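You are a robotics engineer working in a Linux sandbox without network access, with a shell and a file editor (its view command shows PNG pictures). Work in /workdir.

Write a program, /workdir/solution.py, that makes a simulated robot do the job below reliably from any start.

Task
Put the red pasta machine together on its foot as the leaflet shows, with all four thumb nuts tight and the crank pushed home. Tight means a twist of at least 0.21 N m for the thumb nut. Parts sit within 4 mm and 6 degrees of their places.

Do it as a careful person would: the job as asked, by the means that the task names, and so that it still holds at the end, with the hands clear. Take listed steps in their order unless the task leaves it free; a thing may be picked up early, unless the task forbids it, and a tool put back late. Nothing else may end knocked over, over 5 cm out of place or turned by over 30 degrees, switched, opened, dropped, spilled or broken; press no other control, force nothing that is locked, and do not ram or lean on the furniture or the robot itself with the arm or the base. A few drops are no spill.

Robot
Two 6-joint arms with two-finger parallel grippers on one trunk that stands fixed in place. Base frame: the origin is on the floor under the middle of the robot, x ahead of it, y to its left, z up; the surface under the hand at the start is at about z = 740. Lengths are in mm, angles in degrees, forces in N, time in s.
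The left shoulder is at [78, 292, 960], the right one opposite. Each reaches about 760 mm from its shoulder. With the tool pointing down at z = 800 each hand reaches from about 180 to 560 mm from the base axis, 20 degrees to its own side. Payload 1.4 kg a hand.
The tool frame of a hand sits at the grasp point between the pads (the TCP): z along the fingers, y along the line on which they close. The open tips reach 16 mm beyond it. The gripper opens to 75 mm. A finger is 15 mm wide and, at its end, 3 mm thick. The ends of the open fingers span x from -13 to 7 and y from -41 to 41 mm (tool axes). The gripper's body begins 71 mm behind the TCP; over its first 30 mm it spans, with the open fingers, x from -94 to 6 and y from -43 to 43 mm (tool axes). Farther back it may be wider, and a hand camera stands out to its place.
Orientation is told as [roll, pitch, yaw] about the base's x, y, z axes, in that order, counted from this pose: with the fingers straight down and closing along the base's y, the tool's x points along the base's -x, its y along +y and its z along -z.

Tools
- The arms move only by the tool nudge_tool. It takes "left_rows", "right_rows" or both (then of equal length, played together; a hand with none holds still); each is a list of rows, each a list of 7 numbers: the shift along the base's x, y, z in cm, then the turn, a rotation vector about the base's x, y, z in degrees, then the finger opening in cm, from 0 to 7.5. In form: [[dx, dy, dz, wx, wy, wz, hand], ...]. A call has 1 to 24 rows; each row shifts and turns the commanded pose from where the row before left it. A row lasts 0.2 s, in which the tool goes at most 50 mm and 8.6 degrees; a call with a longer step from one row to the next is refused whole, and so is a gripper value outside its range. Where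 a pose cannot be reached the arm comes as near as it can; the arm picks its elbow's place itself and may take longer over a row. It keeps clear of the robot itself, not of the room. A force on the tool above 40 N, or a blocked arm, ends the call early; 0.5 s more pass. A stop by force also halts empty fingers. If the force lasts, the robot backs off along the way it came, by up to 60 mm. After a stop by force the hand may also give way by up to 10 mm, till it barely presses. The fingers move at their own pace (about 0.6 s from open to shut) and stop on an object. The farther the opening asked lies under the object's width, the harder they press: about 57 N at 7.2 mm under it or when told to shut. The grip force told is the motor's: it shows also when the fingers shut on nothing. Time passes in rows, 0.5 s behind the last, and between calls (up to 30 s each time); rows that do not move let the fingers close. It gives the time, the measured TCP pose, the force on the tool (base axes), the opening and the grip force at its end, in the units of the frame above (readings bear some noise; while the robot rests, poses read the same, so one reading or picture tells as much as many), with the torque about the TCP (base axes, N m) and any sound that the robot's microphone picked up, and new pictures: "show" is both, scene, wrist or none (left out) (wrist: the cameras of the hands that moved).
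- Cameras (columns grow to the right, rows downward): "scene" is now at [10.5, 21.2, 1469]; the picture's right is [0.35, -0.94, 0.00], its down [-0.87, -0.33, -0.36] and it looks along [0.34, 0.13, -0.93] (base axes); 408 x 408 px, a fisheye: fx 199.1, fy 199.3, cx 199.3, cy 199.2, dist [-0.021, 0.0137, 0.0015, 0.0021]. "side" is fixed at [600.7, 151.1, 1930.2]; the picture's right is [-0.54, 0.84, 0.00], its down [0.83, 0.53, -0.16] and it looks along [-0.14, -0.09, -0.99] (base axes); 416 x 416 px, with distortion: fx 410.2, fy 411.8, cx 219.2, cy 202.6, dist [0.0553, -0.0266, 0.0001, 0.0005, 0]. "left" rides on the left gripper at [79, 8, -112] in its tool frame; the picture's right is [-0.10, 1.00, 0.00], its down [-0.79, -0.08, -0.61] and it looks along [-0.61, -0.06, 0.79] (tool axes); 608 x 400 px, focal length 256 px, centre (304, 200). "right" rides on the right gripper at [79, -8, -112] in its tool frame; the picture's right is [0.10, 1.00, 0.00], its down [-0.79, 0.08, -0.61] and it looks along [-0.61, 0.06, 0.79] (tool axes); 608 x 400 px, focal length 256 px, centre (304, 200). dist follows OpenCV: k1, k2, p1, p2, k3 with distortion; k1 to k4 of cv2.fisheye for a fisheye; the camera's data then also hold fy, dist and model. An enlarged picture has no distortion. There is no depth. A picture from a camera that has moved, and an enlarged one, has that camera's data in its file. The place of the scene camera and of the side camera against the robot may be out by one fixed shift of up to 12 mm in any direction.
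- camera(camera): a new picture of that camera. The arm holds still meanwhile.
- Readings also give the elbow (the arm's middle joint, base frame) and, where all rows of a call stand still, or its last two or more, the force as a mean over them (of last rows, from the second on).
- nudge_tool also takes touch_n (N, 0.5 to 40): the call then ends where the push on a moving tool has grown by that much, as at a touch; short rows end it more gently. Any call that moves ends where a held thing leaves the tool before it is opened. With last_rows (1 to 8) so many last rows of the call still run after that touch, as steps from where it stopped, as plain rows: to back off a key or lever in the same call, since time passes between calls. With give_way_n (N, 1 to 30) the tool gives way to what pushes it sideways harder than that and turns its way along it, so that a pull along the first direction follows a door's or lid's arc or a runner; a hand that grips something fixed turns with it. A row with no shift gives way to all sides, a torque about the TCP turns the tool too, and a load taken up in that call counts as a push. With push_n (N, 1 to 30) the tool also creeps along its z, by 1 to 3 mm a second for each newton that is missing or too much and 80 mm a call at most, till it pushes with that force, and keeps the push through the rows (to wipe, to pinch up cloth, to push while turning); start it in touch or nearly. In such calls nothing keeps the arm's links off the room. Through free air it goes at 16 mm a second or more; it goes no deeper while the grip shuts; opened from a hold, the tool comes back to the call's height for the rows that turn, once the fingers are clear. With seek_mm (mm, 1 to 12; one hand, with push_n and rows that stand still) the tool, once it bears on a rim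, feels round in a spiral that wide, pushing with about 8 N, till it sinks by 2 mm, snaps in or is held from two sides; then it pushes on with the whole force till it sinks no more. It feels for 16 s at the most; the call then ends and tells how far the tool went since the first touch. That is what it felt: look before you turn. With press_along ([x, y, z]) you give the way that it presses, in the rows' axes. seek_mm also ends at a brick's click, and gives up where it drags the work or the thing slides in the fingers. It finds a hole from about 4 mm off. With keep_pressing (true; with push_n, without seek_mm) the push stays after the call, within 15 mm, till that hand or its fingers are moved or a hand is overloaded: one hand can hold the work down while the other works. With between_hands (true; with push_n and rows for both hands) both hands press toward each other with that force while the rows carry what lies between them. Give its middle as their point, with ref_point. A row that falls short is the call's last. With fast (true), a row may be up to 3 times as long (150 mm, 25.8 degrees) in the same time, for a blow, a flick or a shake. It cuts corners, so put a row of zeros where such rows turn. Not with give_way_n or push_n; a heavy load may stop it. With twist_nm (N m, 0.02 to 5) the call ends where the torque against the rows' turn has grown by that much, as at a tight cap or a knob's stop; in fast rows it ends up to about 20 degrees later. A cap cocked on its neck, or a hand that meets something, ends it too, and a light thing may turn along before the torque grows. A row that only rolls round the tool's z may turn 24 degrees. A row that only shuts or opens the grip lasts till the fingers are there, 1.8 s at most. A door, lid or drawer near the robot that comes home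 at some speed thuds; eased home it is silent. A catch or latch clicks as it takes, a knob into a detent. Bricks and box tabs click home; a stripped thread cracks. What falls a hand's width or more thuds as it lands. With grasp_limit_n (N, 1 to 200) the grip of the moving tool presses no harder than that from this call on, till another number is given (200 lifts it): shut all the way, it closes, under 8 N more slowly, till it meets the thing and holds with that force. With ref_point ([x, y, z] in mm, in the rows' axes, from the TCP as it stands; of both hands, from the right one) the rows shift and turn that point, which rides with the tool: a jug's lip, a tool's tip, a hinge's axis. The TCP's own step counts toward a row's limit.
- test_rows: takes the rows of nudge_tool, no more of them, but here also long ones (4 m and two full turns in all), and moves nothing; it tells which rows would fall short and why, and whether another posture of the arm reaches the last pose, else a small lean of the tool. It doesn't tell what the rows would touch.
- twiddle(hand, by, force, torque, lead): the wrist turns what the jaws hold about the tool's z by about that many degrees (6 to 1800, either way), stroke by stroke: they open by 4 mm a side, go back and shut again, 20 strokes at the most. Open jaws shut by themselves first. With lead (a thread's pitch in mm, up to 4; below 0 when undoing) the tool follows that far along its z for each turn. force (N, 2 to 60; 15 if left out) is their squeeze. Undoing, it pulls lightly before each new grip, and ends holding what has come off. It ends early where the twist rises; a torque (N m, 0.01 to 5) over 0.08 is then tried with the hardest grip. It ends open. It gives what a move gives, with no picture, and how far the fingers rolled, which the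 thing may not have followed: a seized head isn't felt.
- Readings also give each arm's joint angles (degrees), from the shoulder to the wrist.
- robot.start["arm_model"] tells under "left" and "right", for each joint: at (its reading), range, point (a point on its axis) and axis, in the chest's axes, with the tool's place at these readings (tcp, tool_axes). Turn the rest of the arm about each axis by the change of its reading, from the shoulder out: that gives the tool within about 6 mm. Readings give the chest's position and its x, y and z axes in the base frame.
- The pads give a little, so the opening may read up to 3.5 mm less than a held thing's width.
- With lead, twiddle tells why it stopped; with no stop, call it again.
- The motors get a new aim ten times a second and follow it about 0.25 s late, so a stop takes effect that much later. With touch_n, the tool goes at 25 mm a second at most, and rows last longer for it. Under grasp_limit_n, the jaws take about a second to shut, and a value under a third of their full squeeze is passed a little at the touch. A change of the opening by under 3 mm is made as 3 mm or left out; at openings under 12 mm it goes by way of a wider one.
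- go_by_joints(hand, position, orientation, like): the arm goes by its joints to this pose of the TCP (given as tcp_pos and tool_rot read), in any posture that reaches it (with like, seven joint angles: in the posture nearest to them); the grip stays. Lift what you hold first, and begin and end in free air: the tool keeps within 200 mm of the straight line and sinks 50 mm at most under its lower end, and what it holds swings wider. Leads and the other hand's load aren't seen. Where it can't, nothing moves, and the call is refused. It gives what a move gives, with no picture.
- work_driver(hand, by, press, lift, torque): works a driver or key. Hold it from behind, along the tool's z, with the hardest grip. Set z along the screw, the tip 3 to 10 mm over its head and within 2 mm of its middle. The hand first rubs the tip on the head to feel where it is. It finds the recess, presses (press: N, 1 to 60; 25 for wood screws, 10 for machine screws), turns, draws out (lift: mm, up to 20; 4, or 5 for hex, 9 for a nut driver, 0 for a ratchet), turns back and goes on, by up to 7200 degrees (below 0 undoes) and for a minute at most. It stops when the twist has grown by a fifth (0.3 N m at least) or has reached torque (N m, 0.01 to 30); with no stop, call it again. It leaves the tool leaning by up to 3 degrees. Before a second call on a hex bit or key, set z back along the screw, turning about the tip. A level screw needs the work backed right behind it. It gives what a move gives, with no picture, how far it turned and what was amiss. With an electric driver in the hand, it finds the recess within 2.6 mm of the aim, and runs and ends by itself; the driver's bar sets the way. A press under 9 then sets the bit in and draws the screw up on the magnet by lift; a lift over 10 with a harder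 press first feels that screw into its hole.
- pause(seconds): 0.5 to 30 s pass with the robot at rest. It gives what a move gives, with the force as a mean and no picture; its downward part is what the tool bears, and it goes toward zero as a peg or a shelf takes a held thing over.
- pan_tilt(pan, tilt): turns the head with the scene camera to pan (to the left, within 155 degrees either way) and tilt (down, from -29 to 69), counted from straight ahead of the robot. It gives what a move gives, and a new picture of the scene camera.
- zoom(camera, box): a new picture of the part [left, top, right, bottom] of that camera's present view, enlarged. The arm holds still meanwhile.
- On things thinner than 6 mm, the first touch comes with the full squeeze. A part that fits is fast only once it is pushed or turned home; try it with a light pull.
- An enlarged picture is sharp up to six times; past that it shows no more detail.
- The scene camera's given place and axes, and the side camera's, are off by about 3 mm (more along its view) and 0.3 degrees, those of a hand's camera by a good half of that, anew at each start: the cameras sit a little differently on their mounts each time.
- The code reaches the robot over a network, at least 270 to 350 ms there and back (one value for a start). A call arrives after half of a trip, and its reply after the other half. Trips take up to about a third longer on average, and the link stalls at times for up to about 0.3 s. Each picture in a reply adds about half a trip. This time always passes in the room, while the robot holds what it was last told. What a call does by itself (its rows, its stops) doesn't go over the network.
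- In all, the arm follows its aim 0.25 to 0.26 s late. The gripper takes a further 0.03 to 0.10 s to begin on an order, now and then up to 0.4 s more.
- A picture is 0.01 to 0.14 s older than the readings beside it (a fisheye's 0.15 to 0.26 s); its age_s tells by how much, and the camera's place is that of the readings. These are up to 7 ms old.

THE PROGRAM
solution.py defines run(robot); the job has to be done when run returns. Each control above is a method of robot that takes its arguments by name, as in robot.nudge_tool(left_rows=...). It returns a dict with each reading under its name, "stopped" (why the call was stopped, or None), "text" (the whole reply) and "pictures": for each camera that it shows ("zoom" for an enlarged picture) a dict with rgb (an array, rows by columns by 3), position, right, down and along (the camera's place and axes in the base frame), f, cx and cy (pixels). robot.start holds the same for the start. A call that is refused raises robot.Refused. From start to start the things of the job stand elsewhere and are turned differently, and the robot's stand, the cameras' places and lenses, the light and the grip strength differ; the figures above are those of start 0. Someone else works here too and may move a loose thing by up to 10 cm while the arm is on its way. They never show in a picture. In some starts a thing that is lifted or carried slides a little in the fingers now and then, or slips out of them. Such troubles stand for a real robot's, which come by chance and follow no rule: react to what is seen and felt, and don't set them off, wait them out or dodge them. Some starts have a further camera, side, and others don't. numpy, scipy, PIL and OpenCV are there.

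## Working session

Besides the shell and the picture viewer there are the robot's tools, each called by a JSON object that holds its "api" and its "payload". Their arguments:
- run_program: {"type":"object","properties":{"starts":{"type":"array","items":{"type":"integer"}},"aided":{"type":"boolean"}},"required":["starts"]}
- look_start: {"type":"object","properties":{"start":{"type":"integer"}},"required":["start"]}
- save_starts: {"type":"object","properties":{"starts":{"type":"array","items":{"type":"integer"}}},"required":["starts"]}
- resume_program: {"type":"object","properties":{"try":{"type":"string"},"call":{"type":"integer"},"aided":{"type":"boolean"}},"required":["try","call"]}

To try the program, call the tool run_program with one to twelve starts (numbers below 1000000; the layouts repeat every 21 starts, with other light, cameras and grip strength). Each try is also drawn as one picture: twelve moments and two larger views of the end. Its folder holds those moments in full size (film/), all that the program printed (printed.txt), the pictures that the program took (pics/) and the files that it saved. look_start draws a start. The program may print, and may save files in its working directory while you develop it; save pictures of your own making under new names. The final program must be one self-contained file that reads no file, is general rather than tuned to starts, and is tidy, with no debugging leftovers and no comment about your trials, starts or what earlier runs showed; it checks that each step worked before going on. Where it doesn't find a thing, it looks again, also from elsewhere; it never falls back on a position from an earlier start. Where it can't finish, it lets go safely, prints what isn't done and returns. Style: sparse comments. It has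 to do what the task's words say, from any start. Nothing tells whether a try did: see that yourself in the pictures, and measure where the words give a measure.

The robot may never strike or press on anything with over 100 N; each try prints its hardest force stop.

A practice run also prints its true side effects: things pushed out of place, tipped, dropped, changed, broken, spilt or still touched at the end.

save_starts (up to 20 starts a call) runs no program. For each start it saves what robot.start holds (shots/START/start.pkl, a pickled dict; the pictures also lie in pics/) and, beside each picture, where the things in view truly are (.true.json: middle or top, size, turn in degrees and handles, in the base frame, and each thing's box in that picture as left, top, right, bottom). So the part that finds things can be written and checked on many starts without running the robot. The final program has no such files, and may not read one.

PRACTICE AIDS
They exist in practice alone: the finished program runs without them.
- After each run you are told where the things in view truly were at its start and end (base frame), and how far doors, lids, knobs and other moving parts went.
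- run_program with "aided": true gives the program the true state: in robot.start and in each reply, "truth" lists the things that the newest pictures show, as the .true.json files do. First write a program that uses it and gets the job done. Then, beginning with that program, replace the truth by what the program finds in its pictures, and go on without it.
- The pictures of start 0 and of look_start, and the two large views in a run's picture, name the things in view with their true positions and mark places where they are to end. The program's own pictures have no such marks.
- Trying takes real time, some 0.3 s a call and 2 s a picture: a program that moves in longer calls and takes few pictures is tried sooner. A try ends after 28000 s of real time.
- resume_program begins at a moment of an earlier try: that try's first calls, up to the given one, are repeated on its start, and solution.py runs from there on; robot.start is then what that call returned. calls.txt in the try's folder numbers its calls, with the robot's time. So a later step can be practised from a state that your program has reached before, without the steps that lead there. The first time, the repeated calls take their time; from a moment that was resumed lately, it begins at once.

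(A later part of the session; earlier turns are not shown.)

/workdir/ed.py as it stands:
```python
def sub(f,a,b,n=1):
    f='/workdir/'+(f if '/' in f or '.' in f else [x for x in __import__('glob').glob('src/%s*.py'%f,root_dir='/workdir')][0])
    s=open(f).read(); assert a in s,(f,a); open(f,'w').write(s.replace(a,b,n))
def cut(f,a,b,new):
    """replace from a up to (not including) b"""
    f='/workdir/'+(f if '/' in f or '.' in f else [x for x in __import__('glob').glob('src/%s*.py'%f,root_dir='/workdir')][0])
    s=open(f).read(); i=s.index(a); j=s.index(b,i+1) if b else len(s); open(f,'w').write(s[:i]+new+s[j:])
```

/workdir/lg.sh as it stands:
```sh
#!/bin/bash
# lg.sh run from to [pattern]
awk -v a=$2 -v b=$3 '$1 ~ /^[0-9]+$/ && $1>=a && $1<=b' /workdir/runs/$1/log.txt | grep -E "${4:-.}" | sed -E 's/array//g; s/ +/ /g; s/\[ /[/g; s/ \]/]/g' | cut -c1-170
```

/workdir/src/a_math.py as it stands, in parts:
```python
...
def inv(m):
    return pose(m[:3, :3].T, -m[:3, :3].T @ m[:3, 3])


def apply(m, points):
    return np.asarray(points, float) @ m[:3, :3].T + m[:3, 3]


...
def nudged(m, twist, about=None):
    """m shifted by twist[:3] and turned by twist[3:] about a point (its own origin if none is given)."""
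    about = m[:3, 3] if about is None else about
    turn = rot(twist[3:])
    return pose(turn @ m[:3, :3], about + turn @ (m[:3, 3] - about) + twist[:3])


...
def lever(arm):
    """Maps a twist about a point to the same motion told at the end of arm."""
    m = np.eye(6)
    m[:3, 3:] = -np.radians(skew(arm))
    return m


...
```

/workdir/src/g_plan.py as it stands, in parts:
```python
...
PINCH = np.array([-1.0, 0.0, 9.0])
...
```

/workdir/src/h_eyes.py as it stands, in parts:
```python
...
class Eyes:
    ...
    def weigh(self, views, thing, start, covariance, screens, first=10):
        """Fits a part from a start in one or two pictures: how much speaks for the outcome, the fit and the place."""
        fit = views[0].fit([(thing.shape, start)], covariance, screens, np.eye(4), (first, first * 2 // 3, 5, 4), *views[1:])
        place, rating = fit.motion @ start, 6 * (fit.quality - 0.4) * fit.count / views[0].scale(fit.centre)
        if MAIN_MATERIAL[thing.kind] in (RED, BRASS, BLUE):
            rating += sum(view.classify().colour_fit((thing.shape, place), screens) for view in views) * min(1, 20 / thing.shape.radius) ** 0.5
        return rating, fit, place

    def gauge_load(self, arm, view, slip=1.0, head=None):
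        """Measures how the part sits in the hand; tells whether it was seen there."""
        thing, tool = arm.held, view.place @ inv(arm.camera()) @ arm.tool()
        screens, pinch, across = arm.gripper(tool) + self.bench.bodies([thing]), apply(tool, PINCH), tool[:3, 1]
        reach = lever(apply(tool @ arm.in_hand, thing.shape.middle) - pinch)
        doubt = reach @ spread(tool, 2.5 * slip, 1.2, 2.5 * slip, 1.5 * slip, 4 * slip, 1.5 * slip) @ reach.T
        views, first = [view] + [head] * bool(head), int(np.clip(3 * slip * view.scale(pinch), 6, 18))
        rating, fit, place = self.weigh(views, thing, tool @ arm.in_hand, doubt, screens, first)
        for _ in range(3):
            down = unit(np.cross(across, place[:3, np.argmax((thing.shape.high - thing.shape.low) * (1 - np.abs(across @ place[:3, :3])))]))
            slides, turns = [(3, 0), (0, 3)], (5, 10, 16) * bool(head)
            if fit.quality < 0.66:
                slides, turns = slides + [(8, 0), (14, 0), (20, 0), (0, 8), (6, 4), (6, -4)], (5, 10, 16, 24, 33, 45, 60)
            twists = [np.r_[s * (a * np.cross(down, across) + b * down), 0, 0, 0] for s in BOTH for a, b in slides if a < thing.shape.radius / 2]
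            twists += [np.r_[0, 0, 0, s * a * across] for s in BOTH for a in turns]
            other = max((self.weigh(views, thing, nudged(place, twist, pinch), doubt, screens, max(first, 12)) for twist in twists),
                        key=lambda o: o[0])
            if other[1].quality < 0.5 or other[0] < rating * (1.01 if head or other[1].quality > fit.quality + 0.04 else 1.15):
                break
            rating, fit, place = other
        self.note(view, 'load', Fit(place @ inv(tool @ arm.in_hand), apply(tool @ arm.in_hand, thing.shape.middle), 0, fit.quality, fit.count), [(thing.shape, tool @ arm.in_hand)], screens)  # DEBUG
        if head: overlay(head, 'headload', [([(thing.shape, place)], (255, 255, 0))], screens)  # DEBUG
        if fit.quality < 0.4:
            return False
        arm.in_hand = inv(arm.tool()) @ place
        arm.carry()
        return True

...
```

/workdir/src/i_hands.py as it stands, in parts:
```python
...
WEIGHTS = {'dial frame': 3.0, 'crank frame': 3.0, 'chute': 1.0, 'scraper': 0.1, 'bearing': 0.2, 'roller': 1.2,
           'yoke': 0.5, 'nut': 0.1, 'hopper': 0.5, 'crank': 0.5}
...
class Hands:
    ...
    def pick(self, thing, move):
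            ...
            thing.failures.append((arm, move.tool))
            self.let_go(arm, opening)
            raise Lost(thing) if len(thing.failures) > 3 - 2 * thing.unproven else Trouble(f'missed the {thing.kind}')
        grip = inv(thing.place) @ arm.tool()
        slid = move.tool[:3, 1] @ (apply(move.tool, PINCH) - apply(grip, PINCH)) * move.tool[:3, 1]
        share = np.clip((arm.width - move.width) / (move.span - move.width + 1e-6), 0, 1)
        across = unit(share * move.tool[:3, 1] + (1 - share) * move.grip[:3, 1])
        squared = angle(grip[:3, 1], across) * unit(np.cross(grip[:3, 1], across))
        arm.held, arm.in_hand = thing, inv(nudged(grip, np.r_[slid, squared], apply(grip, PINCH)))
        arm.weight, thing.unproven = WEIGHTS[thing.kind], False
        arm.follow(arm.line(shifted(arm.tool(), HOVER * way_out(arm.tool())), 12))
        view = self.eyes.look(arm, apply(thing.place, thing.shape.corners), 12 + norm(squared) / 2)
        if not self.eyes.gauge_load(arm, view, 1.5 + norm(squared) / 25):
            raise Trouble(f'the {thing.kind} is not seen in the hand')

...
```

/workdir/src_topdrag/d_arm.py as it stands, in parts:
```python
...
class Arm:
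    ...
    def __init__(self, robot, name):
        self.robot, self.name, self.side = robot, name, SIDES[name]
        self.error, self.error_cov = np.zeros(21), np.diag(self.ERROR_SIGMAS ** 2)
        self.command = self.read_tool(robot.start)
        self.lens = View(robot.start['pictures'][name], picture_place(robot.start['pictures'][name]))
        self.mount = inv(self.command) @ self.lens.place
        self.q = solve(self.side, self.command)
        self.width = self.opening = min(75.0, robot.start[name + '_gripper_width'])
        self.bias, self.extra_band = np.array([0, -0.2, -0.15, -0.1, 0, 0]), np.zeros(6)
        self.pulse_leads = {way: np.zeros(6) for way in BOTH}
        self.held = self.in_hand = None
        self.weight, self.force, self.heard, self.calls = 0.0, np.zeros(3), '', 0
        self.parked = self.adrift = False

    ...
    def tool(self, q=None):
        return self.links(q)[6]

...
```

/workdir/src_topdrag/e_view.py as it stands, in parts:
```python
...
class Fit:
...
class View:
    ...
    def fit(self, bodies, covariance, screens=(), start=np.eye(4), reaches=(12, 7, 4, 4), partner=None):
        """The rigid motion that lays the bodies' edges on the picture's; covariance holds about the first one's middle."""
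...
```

```bash
cd /workdir && python - <<'E'
from ed import *
sub('h_',"reach = lever(apply(tool @ arm.in_hand, thing.shape.middle) - pinch)","reach = lever(apply(tool @ arm.last_seen, thing.shape.middle) - pinch)")
sub('h_',"rating, fit, place = self.weigh(views, thing, tool @ arm.in_hand, doubt, screens, first)","rating, fit, place = self.weigh(views, thing, tool @ arm.last_seen, doubt, screens, first)")
sub('h_',"Fit(place @ inv(tool @ arm.in_hand), apply(tool @ arm.in_hand, thing.shape.middle), 0, fit.quality, fit.count), [(thing.shape, tool @ arm.in_hand)]","Fit(place @ inv(tool @ arm.last_seen), apply(tool @ arm.last_seen, thing.shape.middle), 0, fit.quality, fit.count), [(thing.shape, tool @ arm.last_seen)]")
sub('h_',"        arm.in_hand = inv(arm.tool()) @ place\n","        # in_hand also takes up what the picture tells of the hand's place beyond the arm's error.\n        arm.last_seen, arm.in_hand = inv(tool) @ place, inv(arm.tool()) @ place\n")
sub('d_',"self.held = self.in_hand = None","self.held = self.in_hand = self.last_seen = None")
sub('i_',"        arm.held, arm.in_hand = thing, inv(nudged(grip, np.r_[slid, squared], apply(grip, PINCH)))\n        arm.weight, thing.unproven = WEIGHTS[thing.kind], False\n","        arm.in_hand = arm.last_seen = inv(nudged(grip, np.r_[slid, squared], apply(grip, PINCH)))\n        arm.held, arm.weight, thing.unproven = thing, WEIGHTS[thing.kind], False\n")
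E
./lg.sh 021_start30 150 238 | cut -c1-150 | grep -v "pulse\|anchor\|cpu\|aim\|spot\|travel\|miss in" | head -70; ./lg.sh 021_start28 205 296 | cut -c1-150 | grep -v "pulse\|anchor\|cpu\|aim\|spot\|travel\|miss in\|glance" | head -70
```

```text
 152 305 load [0.49 0.36 -0.11 -0.03 0.2 0.06] q 0.87 n 680
 154 307 load [-0.36 -0.06 -0.08 -0. -0.23 0.02] q 0.88 n 854
 156 312 sink 0 at [-1.98 -1.55 52.74 -0.48 0.55 -0.16] stop 54.0 [-4. -1.8 -2.2]
 157 316 sink 0 at [-2.16 -0.09 15.64 -0.18 0.63 -0.09] stop 24.7 [3.6 1.4 -2.4]
 158 319 sink 0 at [-1.37 0.61 0.85 -0.03 0.35 -0.02] stop -2.5 [0.1 0.2 2.1]
 160 324 load [-0.21 0.15 0.12 -1.13 -0.07 -0.09] q 0.87 n 375
 160 324 ended at [-1.26 -0.89 1.25 -1.21 0.36 -0.06] aside 0.0
 164 329 glance [1.1 -0.62 -1.1 -0.17 -0.02 0.05] q 0.82 n 3837
 164 329 fix [0.3 1.13 2.4 -1.09 -0.22 -0.08] q 0.83 n 1120
 164 329 CHECKPOINT 16
 164 329 == scraper right from [390.6 47.74 747.46] to [527.63 -96.7 828.] cost 3.8 final 1 rough 0 gap 9 lean 27 27 slant [0. 0. 0.] pinch [0. 0. 10.
 165 331 reset moved [-0. 0.07 -0.12 0.08 0. -0.]
 168 341 others [(570, 121, np.True_, ([-0. , -0.02, 1.])), (475, 124, np.True_, ([-0.02, -0.02, 1.])), (465, 114, np.True_, ([0.01, -0. , -1.]))]
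 175 353 grazed at [0.61 0.83 3.57 0.17 0.02 0.13]
 176 354 width 3.2 of 4
 178 356 load [-0.33 -1.53 2.37 1.89 -0.59 0.18] q 0.85 n 1017
 178 356 goal [0. 0. 0. 0. 0. 0.] lean 25
 181 362 glance [0.68 -0. 0.16 -0.02 -0.53 0.11] q 0.80 n 4173
 181 362 load [-0.65 -0.96 0.02 1.13 1.23 0.95] q 0.82 n 1006
 184 366 glance [-0.74 0.02 0.63 -0. -0.09 0.06] q 0.79 n 4090
 184 366 load [0.79 0.07 -1.16 -0.2 -1.07 -0.44] q 0.86 n 1355
 188 372 glance [0.09 -0.06 -0.08 0.02 -0.04 0.01] q 0.80 n 4088
 188 372 load [-0.03 -0.08 0.05 0.22 0.12 0.01] q 0.85 n 1364
 189 380 led in to [-1.45 2.39 -8.35 0.51 0.74 -0.39]
 190 382 sink 0 at [-1.88 3.14 11.77 0.67 0.14 -0.21] stop 8.0 [-1.7 -0.3 -0.7]
 191 388 sink 1 at [-1.81 5.62 10.98 1.13 0.44 -0.07] stop 8.3 [-3.9 -0.7 0.3]
 192 394 sink 2 at [-1.45 6.16 10.36 1.49 0.36 -0.05] stop 7.5 [0.8 0.3 0.8]
 194 394 glance [-1.32 -0.19 0.11 0.04 0.5 -0.28] q 0.79 n 4672
 194 394 load [-0.09 -0.46 2.09 -1.42 3.5 0.36] q 0.82 n 1909
 194 394 ended at [-1.36 8.09 12.04 0.81 4.05 0.12] aside 0.0
 197 401 glance [1.43 0.24 -0.73 0.08 0.06 0.01] q 0.76 n 4036
 197 401 load [0.75 0.74 -1.88 -0.82 0.28 -0.54] q 0.87 n 1209
 202 409 glance [-0.17 -0.63 -0.8 0.2 -0.03 0.08] q 0.79 n 3994
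 202 409 load [-0.55 0.12 1.13 1.01 -2.21 0.27] q 0.85 n 1281
 204 418 led in to [-1.49 2.46 -8.7 0.36 0.29 -0.31]
 205 420 sink 0 at [-1.13 1.97 12.61 0.36 0.24 -0.36] stop 8.0 [2.6 1.3 0.9]
 206 426 sink 1 at [-1.09 4.73 11.39 1.11 0.41 -0.18] stop 9.1 [-0.7 -0.7 0.5]
 207 432 sink 2 at [-1.12 6.27 11.13 1.37 0.29 -0.] stop 7.9 [-0.3 -1.1 0.6]
 209 432 glance [-0.3 -0.05 0.11 -0.04 0.08 -0.02] q 0.78 n 4623
 209 432 load [-0.43 -1.15 0.69 -0.71 1.93 0.29] q 0.81 n 1799
 209 432 ended at [-1.46 7.34 11.62 1.55 2.22 0.39] aside -3.0
 212 439 glance [1.15 0.09 -0.32 -0.01 -0.34 0.11] q 0.78 n 3982
 212 439 load [1.44 1.57 -1.97 0.26 2.7 0.21] q 0.86 n 1302
 217 446 glance [0.59 0.01 -1.09 0.01 0.2 -0.06] q 0.78 n 4003
 217 446 load [-0.82 0.65 1.44 0.18 -3.08 0.03] q 0.85 n 1265
 222 453 glance [1.47 -0.02 -1.23 -0.11 -0.27 0.19] q 0.79 n 3998
 222 453 load [-0.8 -2.59 1.35 0.5 -0.7 0.3] q 0.87 n 1227
 226 466 led in to [-1.99 0.32 -8.38 -0.2 0.32 -0.04]
 227 468 sink 0 at [-2.25 -1.05 2.99 -0.45 0.42 0.12] stop 8.0 [-2. 0.4 -0.5]
 228 471 sink 0 at [-1.46 -0.79 2.71 -0.45 0.16 0.12] stop -2.5 [1.9 0.7 4.4]
 230 471 glance [-2.02 0.14 1.6 0.19 0.42 -0.18] q 0.81 n 4679
 230 471 load [0.16 4.52 -0.33 0.5 -0.69 -0.03] q 0.83 n 1278
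 230 471 ended at [-0.18 3.64 1.45 0.24 -0.53 0.07] aside -3.0
 234 478 glance [-0.25 -0.12 0.21 -0.06 0.05 0.03] q 0.80 n 4934
 234 478 fix [-0.05 -0.49 1.18 -0.57 -0.76 -0.36] q 0.87 n 1885
 234 478 CHECKPOINT 15
 234 478 == scraper right from [468.8 -307.43 755.55] to [500.63 -96.6 828.] cost 3.4 final 1 rough 0 gap 9 lean 9 9 slant [0. 0. 0.] pinch [0. -20. 1
 235 480 reset moved [0.01 0. -0. -0. -0. 0.]
 205 426 load [-0.1 -0.25 0.01 0. -0.05 0.12] q 0.76 n 1032
 207 432 sink 0 at [-2.21 1.55 48.3 -0.19 0.82 0.17] stop 52.0 [-2.2 1.1 -2.2]
 208 436 sink 0 at [0.37 0.37 12.29 0.54 0.24 0.13] stop 20.3 [-0.9 0.7 -1.9]
 209 439 sink 0 at [-1.48 0.73 0.39 0.35 0.37 0.21] stop -2.5 [2.5 -0.6 3.5]
 211 444 load [0.11 0.17 0.01 -0.07 0.27 0.2] q 0.88 n 126
 211 444 ended at [-0.53 0.7 -0.58 0.73 0.33 0.71] aside -0.0
 215 449 fix [-0.56 -1.05 1.84 -0.17 -1.01 -0.19] q 0.83 n 1085
 215 449 CHECKPOINT 16
 215 449 == scraper right from [310.07 185.02 747.5] to [522.85 -6.06 828.] cost 5.9 final 1 rough 0 gap 9 lean 27 27 slant [0. 0. 0.] pinch [0. 40. 1
 216 455 reset moved [0.02 0.04 -0.33 0.3 0.05 0.06]
 223 473 grazed at [0.75 0.9 3.21 0.1 0.03 -0.19]
 224 474 width 3.2 of 4
 226 476 load [0.62 -0.33 6.73 3.72 0.15 -0.22] q 0.86 n 692
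 226 476 goal [0. 0. 0. 0. 0. 180.] lean 23
 230 484 load [-1.98 -4.09 -2.62 2.18 1.14 2.93] q 0.78 n 723
 233 489 load [-0.74 -0.5 2.8 -4.67 1.1 -2.12] q 0.80 n 899
 238 496 load [3.84 6.49 -6.02 -1.11 -2.22 -1.75] q 0.83 n 927
 243 504 load [0.1 -0.17 -0. -0.26 -0.15 -0.09] q 0.82 n 996
 245 514 led in to [-3.86 -3.04 -14.55 -1.83 0.5 0.45]
 246 517 sink 0 at [-3.06 -2.89 6.06 -1.3 -0.47 0.24] stop -2.5 [2.6 0.3 4.6]
 247 522 sink 1 at [-2.08 -2.82 5.98 -1.3 -0.02 0.08] stop 2.6 [-4. -2.3 1.7]
 248 528 sink 2 at [-1.84 -1.57 6.28 -1.14 0.08 -0.09] stop 2.5 [1.7 0. 4.3]
 250 528 load [0.47 -4.49 1.46 -1.5 0.02 0.08] q 0.80 n 1320
 250 528 ended at [-0.14 -6.06 9.32 -2.35 0.21 -0.11] aside -0.0
 253 536 load [-0.56 1.07 -0.93 -0.03 3.24 0.24] q 0.84 n 978
 258 544 load [-0.43 1.58 1.68 1.59 -2.12 -0.04] q 0.83 n 907
 263 551 load [0.36 -2.57 0.33 -0.74 0.03 -0.3] q 0.84 n 1009
 264 559 led in to [-1.96 2.26 -9.23 -0.31 0.18 0.03]
 265 562 sink 0 at [-1.49 4.28 8.82 0.75 0.26 0.15] stop 8.0 [-4. -1.5 -1.5]
 266 565 sink 0 at [-1.96 6.08 2.92 1.2 0.34 0.28] stop -2.5 [-5. -1.7 -0.9]
 268 565 load [0.18 -0.06 2.14 3.88 -1.34 0.04] q 0.79 n 1185
 268 565 ended at [-0.14 7.05 6.43 5.52 -1.24 0.55] aside -3.0
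 271 572 load [0.88 2.58 -3.33 1.61 4.09 0.61] q 0.88 n 784
 276 580 load [-1.88 -0.81 4.22 1.43 1.1 0.53] q 0.87 n 713
 281 588 load [-0.58 -0.16 1.47 1.83 0.59 0.84] q 0.85 n 912
 285 601 led in to [-1.2 0.96 -10.58 -0.64 0.15 -0.47]
 286 604 sink 0 at [-0.95 -0.28 3.47 -0.67 0.03 -0.49] stop 8.0 [-0.2 0.2 -0.3]
 287 606 sink 0 at [-0.64 -0.18 -0.3 -0.65 -0.11 -0.47] stop -2.5 [0.9 1.2 4.4]
 289 606 load [-0.5 -0.31 0.97 0.91 -1.51 0.24] q 0.85 n 988
 289 606 ended at [-0.55 0.24 1.85 0.34 -1.63 0.1] aside 1.2294823176629723
 293 612 fix [0.7 0.41 -0.69 -0.09 -1.38 0.07] q 0.86 n 1420
 293 612 CHECKPOINT 15
 293 612 == scraper right from [637.14 -393.75 747.47] to [330. 100. 740.] cost 11.7 final 0 rough 1 gap 9 lean 15 0 slant [15. -0. -0.] pinch [0. -20
 294 618 reset moved [0.04 -0.04 0.2 -0.06 0.01 0.02]
```

```bash
cd /workdir; ps aux | grep -E "python|t_fetch" | grep -v grep | head; tail -40 o1.txt; wc -l src/*; cat x1.py; cat mk.sh
```

```text
   102 src/a_math.py
    92 src/b_shapes.py
   119 src/c_parts.py
   341 src/d_arm.py
   247 src/e_view.py
   261 src/f_bench.py
   570 src/g_plan.py
   277 src/h_eyes.py
   440 src/i_hands.py
   183 src/j_job.py
  2632 total
def crank_tests(self, arm, crank, seat):
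    t0 = arm.tool(); q = arm.q; way = seat[:3, 1]; at = apply(inv(t0), seat[:3, 3]); f = 0
    def to(g, hold=3):
        nonlocal f
        arm.send([arm.rest_aim(q, np.r_[x * way, 0, 0, 0], at) for x in [*np.linspace(f, g, int(abs(g - f) / 3) + 2)] + [g] * hold]); f = g
        log('   push test', g, offset(arm.tool(), t0), arm.force)
    for g in (15, 28, 34, 0, -3, -5.5, 0, 20, 0): to(g)
    self.eyes.gauge_crank(arm, crank, seat)
Hands.crank_tests = crank_tests
def short_job(job):
    L = START % 21; nuts = slots('nut')
    order = slots(*FRAMES) + {0: slots('crank') + slots('yoke')[:1] + nuts[1:2], 16: slots('crank'), 3: []}.get(L, [])
    job.to_do = order + [s for st in STEPS for s in st if s not in order]; SETUP['until'] = 19 - len(order)
    job.work()
def mixed(job):
    if START % 21 in SETUP['short']: SETUP['secs'] = SETUP['short_secs']; short_job(job)
    else: job.work()
#!/bin/bash
# usage: mk.sh '{"until":10}' [extra.py]
cd /workdir; echo "${1:-{\}}" > setup.json; cat src/*.py dev.py $2 > solution.py; python -c "import ast;ast.parse(open('solution.py').read())"; python -m pyflakes solution.py 2>/dev/null | grep -v 'redefinition\|imported but' | head
```

```bash
cd /workdir; cat src/i_hands*
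```

```text
# ---------------------------------------------------------------- handling

WEIGHTS = {'dial frame': 3.0, 'crank frame': 3.0, 'chute': 1.0, 'scraper': 0.1, 'bearing': 0.2, 'roller': 1.2,
           'yoke': 0.5, 'nut': 0.1, 'hopper': 0.5, 'crank': 0.5}
# The hand's camera sees these along their length, so the head's has to help.
END_ON = ('scraper', 'roller')
NUT_OPENING, NUT_ADVANCE, NUT_GRIPS, TWIST, PUSH = 46.0, 0.85, (12, 40), 0.3, 32.0


class Hands:
    """Fetches parts, carries them and sets them down or in."""

    def __init__(self, arms, bench, eyes, planner):
        self.arms, self.bench, self.eyes, self.planner = arms, bench, eyes, planner
        self.gauged = set()

    def travel(self, arm, goal, opening=None):
        if slack(goal) < 0:
            raise Trouble('out of reach')
        for other in self.arms:
            if other is not arm and not other.parked:
                arm.parked = True
                self.travel(other, PARK)
        if arm.adrift or arm.calls > 12 and not arm.held:
            arm.reset_command()
        opening = arm.opening if opening is None else opening
        path = [arm.q]
        for corner in self.planner.route(arm, goal, opening):
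            path += arm.sweep(path[-1], corner, 30 if arm.held else 42)
            path[-1:] = [(path[-2] + 3 * corner) / 4, corner]
        arm.follow(path[1:], opening)
        arm.parked = goal is PARK or goal is ALOFT
        arm.pulse_leads = {way: lead / 2 for way, lead in arm.pulse_leads.items()}
        log('  travel', arm.name, len(path), 'rows; miss', arm.q - goal, arm.tool()[:3, 3] - arm.tool(goal)[:3, 3], 'bias', arm.bias)  # DEBUG

    def gauge(self, arm):
        """Learns an arm's errors from pictures of its fingers and of the foot."""
        if arm in self.gauged:
            return
        s, middle = arm.side, self.bench.foot.place[:3, 3]
        for k, (at, lean, yaw) in enumerate((((-115, 120, 192), 10, 10), ((-85, 90, 182), 25, -70), ((-65, 60, 192), 30, 60))):
            tool = pose(rz(-35 * s) @ ry(-lean) @ rz(yaw * s) @ DOWN, middle + np.array(at) * (1, s, 1))
            self.travel(arm, arm.joints(tool), 75)
            if k == 0:
                self.eyes.gauge_fingers(arm, self.eyes.look(arm, apply(arm.tool(), [(0, -42, 16), (0, 42, 16), (0, 0, -30)]), 8))
            self.eyes.anchor(arm, self.eyes.look(arm))
        self.gauged.add(arm)

    def pick(self, thing, move):
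        """Pinches a part as planned and lifts it."""
        arm, opening = move.arm, np.clip(move.span + 2 * move.gap, 12, 75)
        self.gauge(arm)
        tool = thing.place @ move.tool
        self.travel(arm, arm.joints(shifted(tool, HOVER * way_out(tool))), opening)
        kind, was = thing.kind, thing.place
        if not self.eyes.spot(arm, thing, 5):
            raise Lost(thing)
        if thing.kind != kind or norm(offset(thing.place, was)[3:]) > 25:
            raise Trouble(f'the {kind} is not as it seemed')
        tool = thing.place @ move.tool
        arm.follow(arm.line(shifted(tool, 14 * way_out(tool)), 10))
        self.eyes.spot(arm, thing, 2)
        tool = thing.place @ move.tool
        grazing = (apply(tool, LOWEST)[:, 2] - self.bench.floor(apply(tool, LOWEST))).min() < 3
        for height, tolerance in ((14, (4, 0.4 * move.gap, 5, 3, 4, 3)), (2 * grazing, (1.8, 0.4 * move.gap, 1.5, 3, 4, 3))):
            goal = shifted(tool, height * way_out(tool))
            if height < 14:
                arm.follow(arm.line(goal, 8), free=not grazing)
            arm.trim(goal, apply(goal, PINCH), np.kron(np.eye(2), goal[:3, :3].T) / np.c_[list(tolerance)], 2)
            log('   at', height, 'miss in tool', np.kron(np.eye(2), goal[:3, :3].T) @ offset(arm.tool(), goal))  # DEBUG
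        if grazing:
            arm.press(arm.line(shifted(tool, -1.5 * UP))[-1:] * 2, [np.zeros(6)] * 2, PINCH)
            log('   grazed at', offset(arm.tool(), tool))  # DEBUG
        arm.grip(0)
        log('   width', arm.width, 'of', move.width)  # DEBUG
        if not max(move.width - 5, 1) < arm.width < move.span + 3:
            thing.failures.append((arm, move.tool))
            self.let_go(arm, opening)
            raise Lost(thing) if len(thing.failures) > 3 - 2 * thing.unproven else Trouble(f'missed the {thing.kind}')
        grip = inv(thing.place) @ arm.tool()
        slid = move.tool[:3, 1] @ (apply(move.tool, PINCH) - apply(grip, PINCH)) * move.tool[:3, 1]
        share = np.clip((arm.width - move.width) / (move.span - move.width + 1e-6), 0, 1)
        across = unit(share * move.tool[:3, 1] + (1 - share) * move.grip[:3, 1])
        squared = angle(grip[:3, 1], across) * unit(np.cross(grip[:3, 1], across))
        arm.in_hand = arm.last_seen = inv(nudged(grip, np.r_[slid, squared], apply(grip, PINCH)))
        arm.held, arm.weight, thing.unproven = thing, WEIGHTS[thing.kind], False
        arm.follow(arm.line(shifted(arm.tool(), HOVER * way_out(arm.tool())), 12))
        view = self.eyes.look(arm, apply(thing.place, thing.shape.corners), 12 + norm(squared) / 2)
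        if not self.eyes.gauge_load(arm, view, 1.5 + norm(squared) / 25):
            raise Trouble(f'the {thing.kind} is not seen in the hand')

    def drag(self, thing, push):
        """Pushes a part over the table."""
        arm, way, was = push.arm, unit(push.shift), thing.middle()
        self.gauge(arm)
        self.travel(arm, arm.joints(shifted(push.tool, 40 * UP)), push.width)
        for doubt, height in ((5, 20), (2, 0)):
            if not self.eyes.spot(arm, thing, doubt) and doubt == 5:
                raise Lost(thing)
            options = self.planner.pushes(thing, way, [arm], push.tool)
            if not options or norm(thing.middle() - was) > 25:
                raise Trouble(f'the {thing.kind} is not as it seemed')
            push = min(options, key=lambda other: other.cost + norm(other.shift - push.shift) / 3)
            log('   touch %.1f' % push.cost, thing.middle(), push.normal, push.width, push.shift)  # DEBUG
            start = shifted(push.tool, height * UP - 4 * push.normal)
            if norm(offset(start, arm.tool())[3:]) > 6:
                self.travel(arm, arm.joints(shifted(start, 20 * UP)), push.width)
            arm.follow(arm.line(start, 8), push.width)
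        _, _, tool, normal, _, shift = push
        arm.trim(start, apply(start, PINCH), np.diag([0.5, 0.5, 0.5, 0.1, 0.1, 0.1]), 2)
        log('   above', offset(arm.tool(), start), 'lean', lean(tool), arm.q)  # DEBUG
        gone = np.r_[0, 1, 2.5, np.arange(5, norm(shift) + 4, 5.0)]
        path = arm.joints(np.array([shifted(tool, far * way - min(far / 2, 3) * UP - max(3 - far, 0) * normal) for far in gone]))
        if slack(path).min() < -1:
            raise Trouble('out of reach')
        arm.press(path, np.outer(np.minimum(gone / 10, 1), np.r_[0.4 * (way - UP), 0, 0, 0]), (0, 0, 10))
        log('   dragged', offset(arm.tool(), tool), 'of', shift, arm.force)  # DEBUG
        thing.place, thing.upset = shifted(thing.place, (arm.tool()[:3, 3] - tool[:3, 3]) * (1, 1, 0)), True
        arm.follow(arm.line(shifted(arm.tool(), 36 * UP), 8), free=False)
        if not self.eyes.spot(arm, thing, 8, False):
            self.bench.things.remove(thing)

    def let_go(self, arm, opening, height=HOVER):
        """Opens the hand and draws it back."""
        arm.held, arm.weight = None, 0.0
        arm.grip(opening)
        tool = arm.tool()
        paths = [arm.joints(np.array([shifted(tool, far * way) for far in np.linspace(0, height, 6)[1:]]))
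                 for way in (way_out(tool), unit(way_out(tool) - tool[:3, 2]), -tool[:3, 2])]
        paths = [path for path in paths if slack(path).min() > min(2, slack(arm.q) - 0.5)]
        arm.follow(paths[0] if paths else arm.sweep(arm.q, arm.q - (0, height / 8, 0, 0, 0, 0), 10))

    def release_opening(self, arm):
        """How wide the fingers have room to open."""
        for gap in (9, 6, 4):
            width = np.clip(arm.width + 2 * gap + 2, 12, 75)
            tips = finger_centres(arm.tool()[None], np.array([width]))
            if self.planner.clearance(tips, np.tile(FINGER_BALLS[:, 3], 2), [arm.held], 3, False)[0] > 1:
                break
        return width

    def holding(self, arm, place):
        return place @ inv(arm.in_hand)

    def set_down(self, arm, target):
        thing = arm.held
        self.travel(arm, arm.joints(self.holding(arm, shifted(target.place, target.entry * UP))))
        self.eyes.gauge_load(arm, self.eyes.look(arm, apply(thing.place, thing.shape.corners), 12))
        self.stir(arm, target, -5, 0.5, np.zeros(7))
        for _ in range(3):
            depth = self.depth(arm, target)
            if depth > -2.5:
                break
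            self.stir(arm, target, depth - 7, 0.5, np.zeros(3))
        log('   set down at', offset(thing.place, target.place))  # DEBUG
        if self.depth(arm, target) > 15:
            raise Trouble(f'the {thing.kind} does not reach the table')
        self.let_go(arm, self.release_opening(arm))
        thing.place = self.bench.rested(thing.shape, levelled(thing), thing.middle())
        thing.moves += 1

    def put_back(self, arm):
        """Draws the part in the hand out of wherever it is, and sets it down on a free spot."""
        thing = arm.held
        if self.planner.clearance(apply(thing.place, thing.shape.at)[None], 0, [thing], table=False)[0] < 4:
            top = self.bench.foot.place[2, 3] + STUD_TOP + 15 - apply(thing.place, thing.shape.corners)[:, 2].min()
            arm.follow(arm.line(shifted(arm.tool(), np.clip(top, 10, 125) * UP), 8), free=False)
        usual = [nearest_rest(thing), RESTS[thing.kind][0]]
        hanging = [ry(-lean) @ DOWN @ arm.in_hand[:3, :3] for lean in (0, 25)]
        for rests, count, leeway in ((usual, 140, 1), (usual, 2000, 3), (hanging, 2000, 3), (hanging, 2000, 12)):
            spot = self.planner.best_target(arm, self.planner.spots(thing, rests, count), leeway)
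            if spot:
                thing.upset = rests is hanging
                return self.set_down(arm, spot)
        raise Trouble(f'there is no place to set the {thing.kind} down')

    def watch(self, arm, target, margin):
        """Sets the arm's error and the part's place in the hand right, by a picture of the part and its seat."""
        thing = arm.held
        gate = shifted(target.gate(), -4 * target.way)
        view = self.eyes.look(arm, np.vstack([apply(p, thing.shape.corners) for p in (thing.place, gate)]), margin)
        head = self.eyes.anchor(arm, view) and thing.kind in END_ON and self.eyes.glance(thing.middle())
        if not self.eyes.gauge_load(arm, view, 1.0, head):
            raise Trouble(f'the {thing.kind} is not seen in the hand')

    def aim(self, arm, target, gate):
        """Lines the part up so that the shoulder alone can take it to the gate."""
        weights = np.diag(1 / np.array(GATES[arm.held.kind][1]))
        for look in range(3):
            self.watch(arm, target, 22)
            for pulses in range(3):
                step, miss = arm.correction(self.holding(arm, gate), gate[:3, 3], weights, later=[1])
                step[1] = 0 if 0.2 < step[1] < 1.3 else step[1] - 0.6
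                log('    aim', offset(arm.held.place, gate), 'miss %.1f' % miss)  # DEBUG
                if miss < 1 + 0.2 * look and not step[1] or not step.any():
                    break
                arm.pulse(step)
            if pulses < 2:
                break
        if arm.held.kind in ROUND:
            target.adopt(arm.held.place, ROUND[arm.held.kind])

    def depth(self, arm, target):
        """How far the part still is from its target."""
        return (arm.held.place[:3, 3] - target.place[:3, 3]) @ target.way

    def stir(self, arm, target, depth, push, sways, oval=(1, 1), plumb=False):
        """Presses the part toward a depth, while a sideways force of the given sizes goes round an oval."""
        now = self.depth(arm, target)
        line = shifted(arm.held.place, -now * target.way) if plumb else target.place
        places = [shifted(line, d * target.way) for d in np.linspace(now, depth, len(sways) + 1)[1:]]
        if sways[-1] > 1.5:
            places = places[-1:] * len(places)
        first = self.bench.foot.place[:3, 0]
        axes, phases = np.array([first, np.cross(target.way, first)]), np.arange(len(sways)) * np.pi / 4
        forces = np.c_[np.cos(phases), np.sin(phases)] * oval * np.c_[sways] @ axes - push * target.way
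        self.force_through(arm, places, np.c_[forces, 0 * forces])

    def force_through(self, arm, places, wrenches):
        path = arm.joints(self.holding(arm, np.array(places)))
        if slack(path).min() < -1:
            raise Trouble('out of reach')
        arm.press(path, wrenches, arm.in_hand[:3, 3])

    def sink(self, arm, target):
        """Lowers the part to its target, feeling round wherever it sticks; tells whether it has got there."""
        narrows, ovals = map(np.array, zip(*GATES[arm.held.kind][0].items()))
        narrows = narrows - norm(target.place[:3, 3] - target.seat[:3, 3])
        stuck = 0
        while stuck < 3:
            depth = self.depth(arm, target)
            if depth < 1.2 or stuck and depth < min(4, narrows[narrows > 0].min() - 2):
                return True
            if stuck:
                stop, oval = depth - 3.5, ovals[np.argmin(np.abs(narrows - depth))]
                self.stir(arm, target, stop, 1.8, np.linspace(0.4, 1.6, 22) + 0.8 * stuck, oval)
            else:
                stop = max(*(narrows[narrows < depth + 2] - 4), depth - 28, -2.5)
                plumb = depth > narrows.max() and target.way[2] > 0.9
                self.stir(arm, target, stop, 2.2, np.full(int((depth - stop) / 5) + 7, 1 - 0.5 * plumb), plumb=plumb)
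            log('   sink', stuck, 'at', offset(arm.held.place, target.place), 'stop %.1f' % stop, arm.force)  # DEBUG
            stuck = 0 if self.depth(arm, target) < stop + 1.8 else stuck + 1
        return False

    def approaches(self, arm, target):
        """The lead-ins that the arm has reach and room for, best first."""
        gate, rated = target.gate(), []
        for first, stages in lead_ins(arm.held.kind):
            tools = self.holding(arm, gate @ np.array([first] + [stage[0] for stage in stages]))
            q, cost = self.planner.strain(arm, tools, 10 * UP, 25, 1)
            if np.isfinite(cost).all():
                room = self.planner.arm_clearance(arm, q, [arm.width], [arm.held], 4).min()
                outward = gate[:3, :3] @ stages[0][1][:3] @ unit((gate[:3, 3] - self.bench.foot.place[:3, 3]) * X)
                rated.append((cost.max() - 2 * room - 3 * outward * (arm.held.kind == 'bearing'), first, stages))
        return [(first, stages) for _, first, stages in sorted(rated, key=lambda r: r[0])[:2]] or [(np.eye(4), [])]

    def lead_in(self, arm, gate, first, stages):
        down = np.r_[-1.5 * UP, 0, 0, 0]
        places, wrenches = [gate @ shifted(first, -z * UP) for z in (-1, 1, 2.5, 2.5)], [down] * 4
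        for place, wrench, rows in stages:
            start, before, step = places[-1], wrenches[-1], offset(gate @ place, places[-1])
            wrench = down + np.kron(np.eye(2), gate[:3, :3]) @ wrench
            for share in np.linspace(0, 1, rows + 1)[1:]:
                places.append(nudged(start, share * step))
                wrenches.append(before + share * (wrench - before))
        self.force_through(arm, places, wrenches)
        log('   led in to', offset(arm.held.place, gate))  # DEBUG

    def insert(self, arm, target):
        """Takes the part in the hand through its gate and down to its seat."""
        kind, ways = arm.held.kind, self.approaches(arm, target)
        self.travel(arm, arm.joints(self.holding(arm, shifted(target.gate() @ ways[0][0], 14 * target.way))))
        self.watch(arm, target, 200)
        if kind == 'nut':
            return self.start_nut(arm, target)
        along, swing = target.place[:3, 1], arm.jacobian(target.place[:3, 3])[:3, 1]
        aside = np.clip(12 * (swing @ along) / swing[2], -2, 2) * (kind == 'roller')
        for attempt in range(5):
            first, stages = ways[attempt // 2 % len(ways)]
            arm.follow(arm.line(self.holding(arm, shifted(target.gate() @ first, 5 * target.way + aside * along)), 6), free=not attempt)
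            self.aim(arm, target, shifted(target.gate() @ first, aside * along))
            if stages:
                self.lead_in(arm, target.gate(), first, stages)
            if self.sink(arm, target) and kind == 'chute':
                self.stir(arm, target, target.seat[2, 3] - target.place[2, 3] - 2, 1.8, np.linspace(0.8, 3, 20), (1, 0.3))
            self.watch(arm, target, 22)
            off = offset(arm.held.place, target.place)[:3]
            log('   ended at', offset(arm.held.place, target.place), 'aside', aside)  # DEBUG
            if self.depth(arm, target) < 2.5 and norm(np.cross(off, target.way)) < 4 and angle(arm.held.place[:3, 1], along) < 4:
                return
            aside = np.clip(aside - 0.6 * off @ along, -3, 3) * (kind in END_ON)
        raise Trouble(f'the {kind} does not go in')

    def peck(self, arm, target):
        """Lowers the nut onto its stud; tells whether the tip has entered."""
        goal, touches = 4.5, 0
        while touches < 2 and goal > -8 and self.depth(arm, target) > 8:
            arm.dip(self.depth(arm, target) - goal, arm.in_hand[:3, 3], 0.6)
            log('   dipped to', offset(arm.held.place, target.place), arm.force)  # DEBUG
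            touching = self.depth(arm, target) < 11 or norm(arm.force) > 10
            goal, touches = goal - (2.5 if touching else 5), touches + touching
        self.watch(arm, target, 22)
        log('   nut at', offset(arm.held.place, target.place))  # DEBUG
        return self.depth(arm, target) < 8.5 and norm(offset(arm.held.place, target.place)[:2]) < 4.5

    def start_nut(self, arm, target):
        """Sets the nut on its stud and gives it a first turn.

        The camera tells distance poorly, so each try goes to where the stud is likeliest to be after the misses."""
        arm.follow(arm.line(self.holding(arm, shifted(target.gate(), 10 * UP)), 6))
        target.place = self.eyes.gauge_stud(arm, target.place)
        sight = unit((target.place - arm.camera())[:3, 3] * (1, 1, 0))
        grid = np.mgrid[-4:3:0.25, -2:2:0.25].reshape(2, -1).T
        spots, odds = grid @ [sight, np.cross(UP, sight)], np.exp(-norm((grid + (0.6, 0.1)) / (1.5, 0.6), axis=1) ** 2 / 2)
        for _ in range(16):
            likeliest = max(spots, key=lambda spot: odds @ np.exp(-norm(spots - spot, axis=1) ** 2))
            self.aim(arm, target, shifted(target.gate(), likeliest))
            if self.peck(arm, target):
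                break
            odds *= 1 - 0.8 * np.exp(-norm((spots - (arm.held.place - target.place)[:3, 3])[:, :2], axis=1) ** 2)
            for _ in range(4):
                if self.depth(arm, target) < 12:
                    arm.pulse(arm.sinking(self.depth(arm, target) - 15, arm.in_hand[:3, 3]))
        else:
            raise Trouble('the nut does not go on')
        start = shifted(target.place, (self.depth(arm, target) - 2) * UP)
        places = np.array([start @ pose(rz(-a)) for a in range(8, 180, 8)])
        q, cost = self.planner.strain(arm, self.holding(arm, places), 20 * UP, 36, 6)
        free = np.isfinite(cost)
        free[free] = self.planner.arm_clearance(arm, q[free], [arm.width + 14], [arm.held], 6) > -1
        count = int(np.cumprod(free).sum())
        log('   first stroke', count * 8)  # DEBUG
        if count:
            self.force_through(arm, places[:count], [np.r_[-1.8 * UP, 0, 0, 0]] * count)

    def tighten(self, arm, path):
        """A slow stroke with the nut in a firm grip; tells after how many degrees the twist has stopped it."""
        start = arm.tool()
        aims = [arm.rest_aim(q) + way * arm.band(q) for q, way in zip(path, arm.leads(path, arm.LEAST_STEP))]
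        stopped = arm.send(aims + aims[-1:], twist_nm=TWIST) or ''
        turned = norm(offset(arm.tool(), start)[3:])
        log('   tighten', stopped[:70], 'turned', offset(arm.tool(), start), arm.torque, arm.force)  # DEBUG
        arm.grip(NUT_OPENING, NUT_GRIPS[0])
        if stopped:
            arm.reset_command()
        return turned if 'torque' in stopped else np.inf

    def screw_down(self, nut, seat):
        """Runs a nut down its stud with a light grip, then with a firm one till the twist has stopped it twice running."""
        nut.place = shifted(seat, (nut.place - seat)[2, 3] * UP)
        arm, tools = self.planner.stroke(nut)
        log('== screw', arm.name, 'lean', lean(tools[0]), 'range', 6 * (len(tools) - 1))  # DEBUG
        self.gauge(arm)
        self.travel(arm, arm.joints(shifted(tools[0], 24 * way_out(tools[0]))), NUT_OPENING)
        self.eyes.anchor(arm, self.eyes.look(arm), nut)
        arm.follow(arm.line(tools[0], 8))
        tools, turns, every = inv(nut.place) @ tools, (len(tools) - 1) / 60, 3 + (len(tools) > 28)
        lead, stops, seen = np.zeros(6), 0, True
        try:
            for count in range(int(18 / turns)):
                if count % 3 == 0 or stops or not seen:
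                    seen = self.eyes.gauge_nut(arm, nut, seat)
                    goal = nut.place @ tools[0]
                    arm.trim(goal, apply(goal, PINCH), np.kron(np.eye(2), goal[:3, :3].T) / np.c_[[2, 3, 2, 4, 5, 20]], 2)
                height, path = (nut.place - seat)[2, 3], arm.joints(nut.place @ tools)
                log('   height %.2f' % height)  # DEBUG
                legs = [(path[::-every][-2::-1], 0)]
                if height < 0.3 or stops or not seen:
                    arm.grip(0, NUT_GRIPS[1])
                    if abs(arm.width - 26.5) > 3.5:
                        nut.failures.append((arm, tools[0]))
                        raise Trouble('missed the nut') if seen or len(nut.failures) < 3 else Lost(nut)
                    turned = self.tighten(arm, path)
                    if stops and turned < 45 and height < 2.5:
                        return
                    stops, legs = turned < np.inf, []
                last = len(path) - 1 if legs else np.argmin(norm(path - arm.q, axis=1))
                arm.stride(legs + [(path[:max(last, 1):every][::-1], NUT_OPENING)], lead, grasp_limit_n=NUT_GRIPS[0])
                lead = np.clip(lead + 0.6 * (path[0] - arm.q), -2, 2)
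                nut.place = shifted(nut.place, -min(NUT_ADVANCE * turns, height) * UP)
            raise Trouble('the nut does not get tight')
        finally:
            self.let_go(arm, NUT_OPENING, 30)

    def swing_down(self, arm, seat):
        """Lets the crank down along its arc, the handle turning in a light grip."""
        start, tool = offset(inv(seat) @ arm.held.place, np.eye(4))[4], arm.tool()
        handles = np.array([apply(seat @ pose(ry(a)), HANDLE) for a in np.linspace(start, 0, 19)])
        q, cost = self.planner.strain(arm, raised(np.array([tool] * 19), handles - handles[0] + 1.5 * seat[:3, 1]), 20 * UP, 30, 2)
        free = np.isfinite(cost)
        free[free] = self.planner.arm_clearance(arm, q[free], [arm.width + 10], [arm.held], 6) > -1
        count = int(np.cumprod(free).sum())
        log('   swing down from', start, 'steps', count)  # DEBUG
        if count > 1:
            arm.grip(0, 3)
            arm.follow(q[1:count], free=False)

    def push_home(self, crank, seat):
        """Takes the crank by its hub, turns it to hang straight down and presses it in."""
        way, crank.place = seat[:3, 1], seat
        arm, grip = self.planner.pushing_grip(crank, seat)
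        log('== push', arm.name, (seat @ grip)[:3, 2], arm.joints(seat @ grip))  # DEBUG
        self.gauge(arm)
        tool = shifted(seat @ grip, -8 * way)
        self.travel(arm, arm.joints(shifted(tool, 35 * way_out(tool))), 42)
        try:
            off = self.eyes.gauge_crank(arm, crank, seat)
            tool = seat @ pose(ry(off[4]), (0, min(off[1], 0), 0)) @ grip
            for height in (14, 0):
                goal = shifted(tool, height * way_out(tool))
                arm.follow(arm.line(goal, 8))
                self.eyes.anchor(arm, self.eyes.look(arm, apply(seat, crank.shape.corners), 40))
                arm.trim(goal, apply(goal, PINCH), np.kron(np.eye(2), goal[:3, :3].T) / np.c_[[1.5, 3, 1.5, 3, 4, 3]], 2)
            arm.grip(0)
            log('   width', arm.width)  # DEBUG
            if abs(arm.width - 19) > 3:
                crank.failures.append((arm, grip))
                raise Trouble('missed the crank')
            goal = nudged(arm.tool(), np.r_[(0.5 - off[1]) * way, -off[4] * way], seat[:3, 3])
            for _ in range(2):
                arm.follow(arm.line(goal, 3), free=False)
            ramp = PUSH * np.r_[np.linspace(0, 1, 11), np.ones(5), np.linspace(1, 0, 8)]
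            arm.press([arm.joints(goal)] * len(ramp), np.outer(ramp, np.r_[way, 0, 0, 0]), apply(inv(goal), seat[:3, 3]))
            log('   pushed', offset(arm.tool(), goal), arm.force)  # DEBUG
            self.crank_tests(arm, crank, seat)  # DEBUG
        finally:
            self.let_go(arm, 42, 35)
        off = self.eyes.gauge_crank(arm, crank, seat)
        if off[1] < -3.8 or abs(off[4]) > 3.5:
            raise Trouble('the crank is not home')


class Lost(Trouble):
    """A part is not where it was."""

    def __init__(self, thing):
        super().__init__(f'the {thing.kind} is gone')
        self.thing = thing
```

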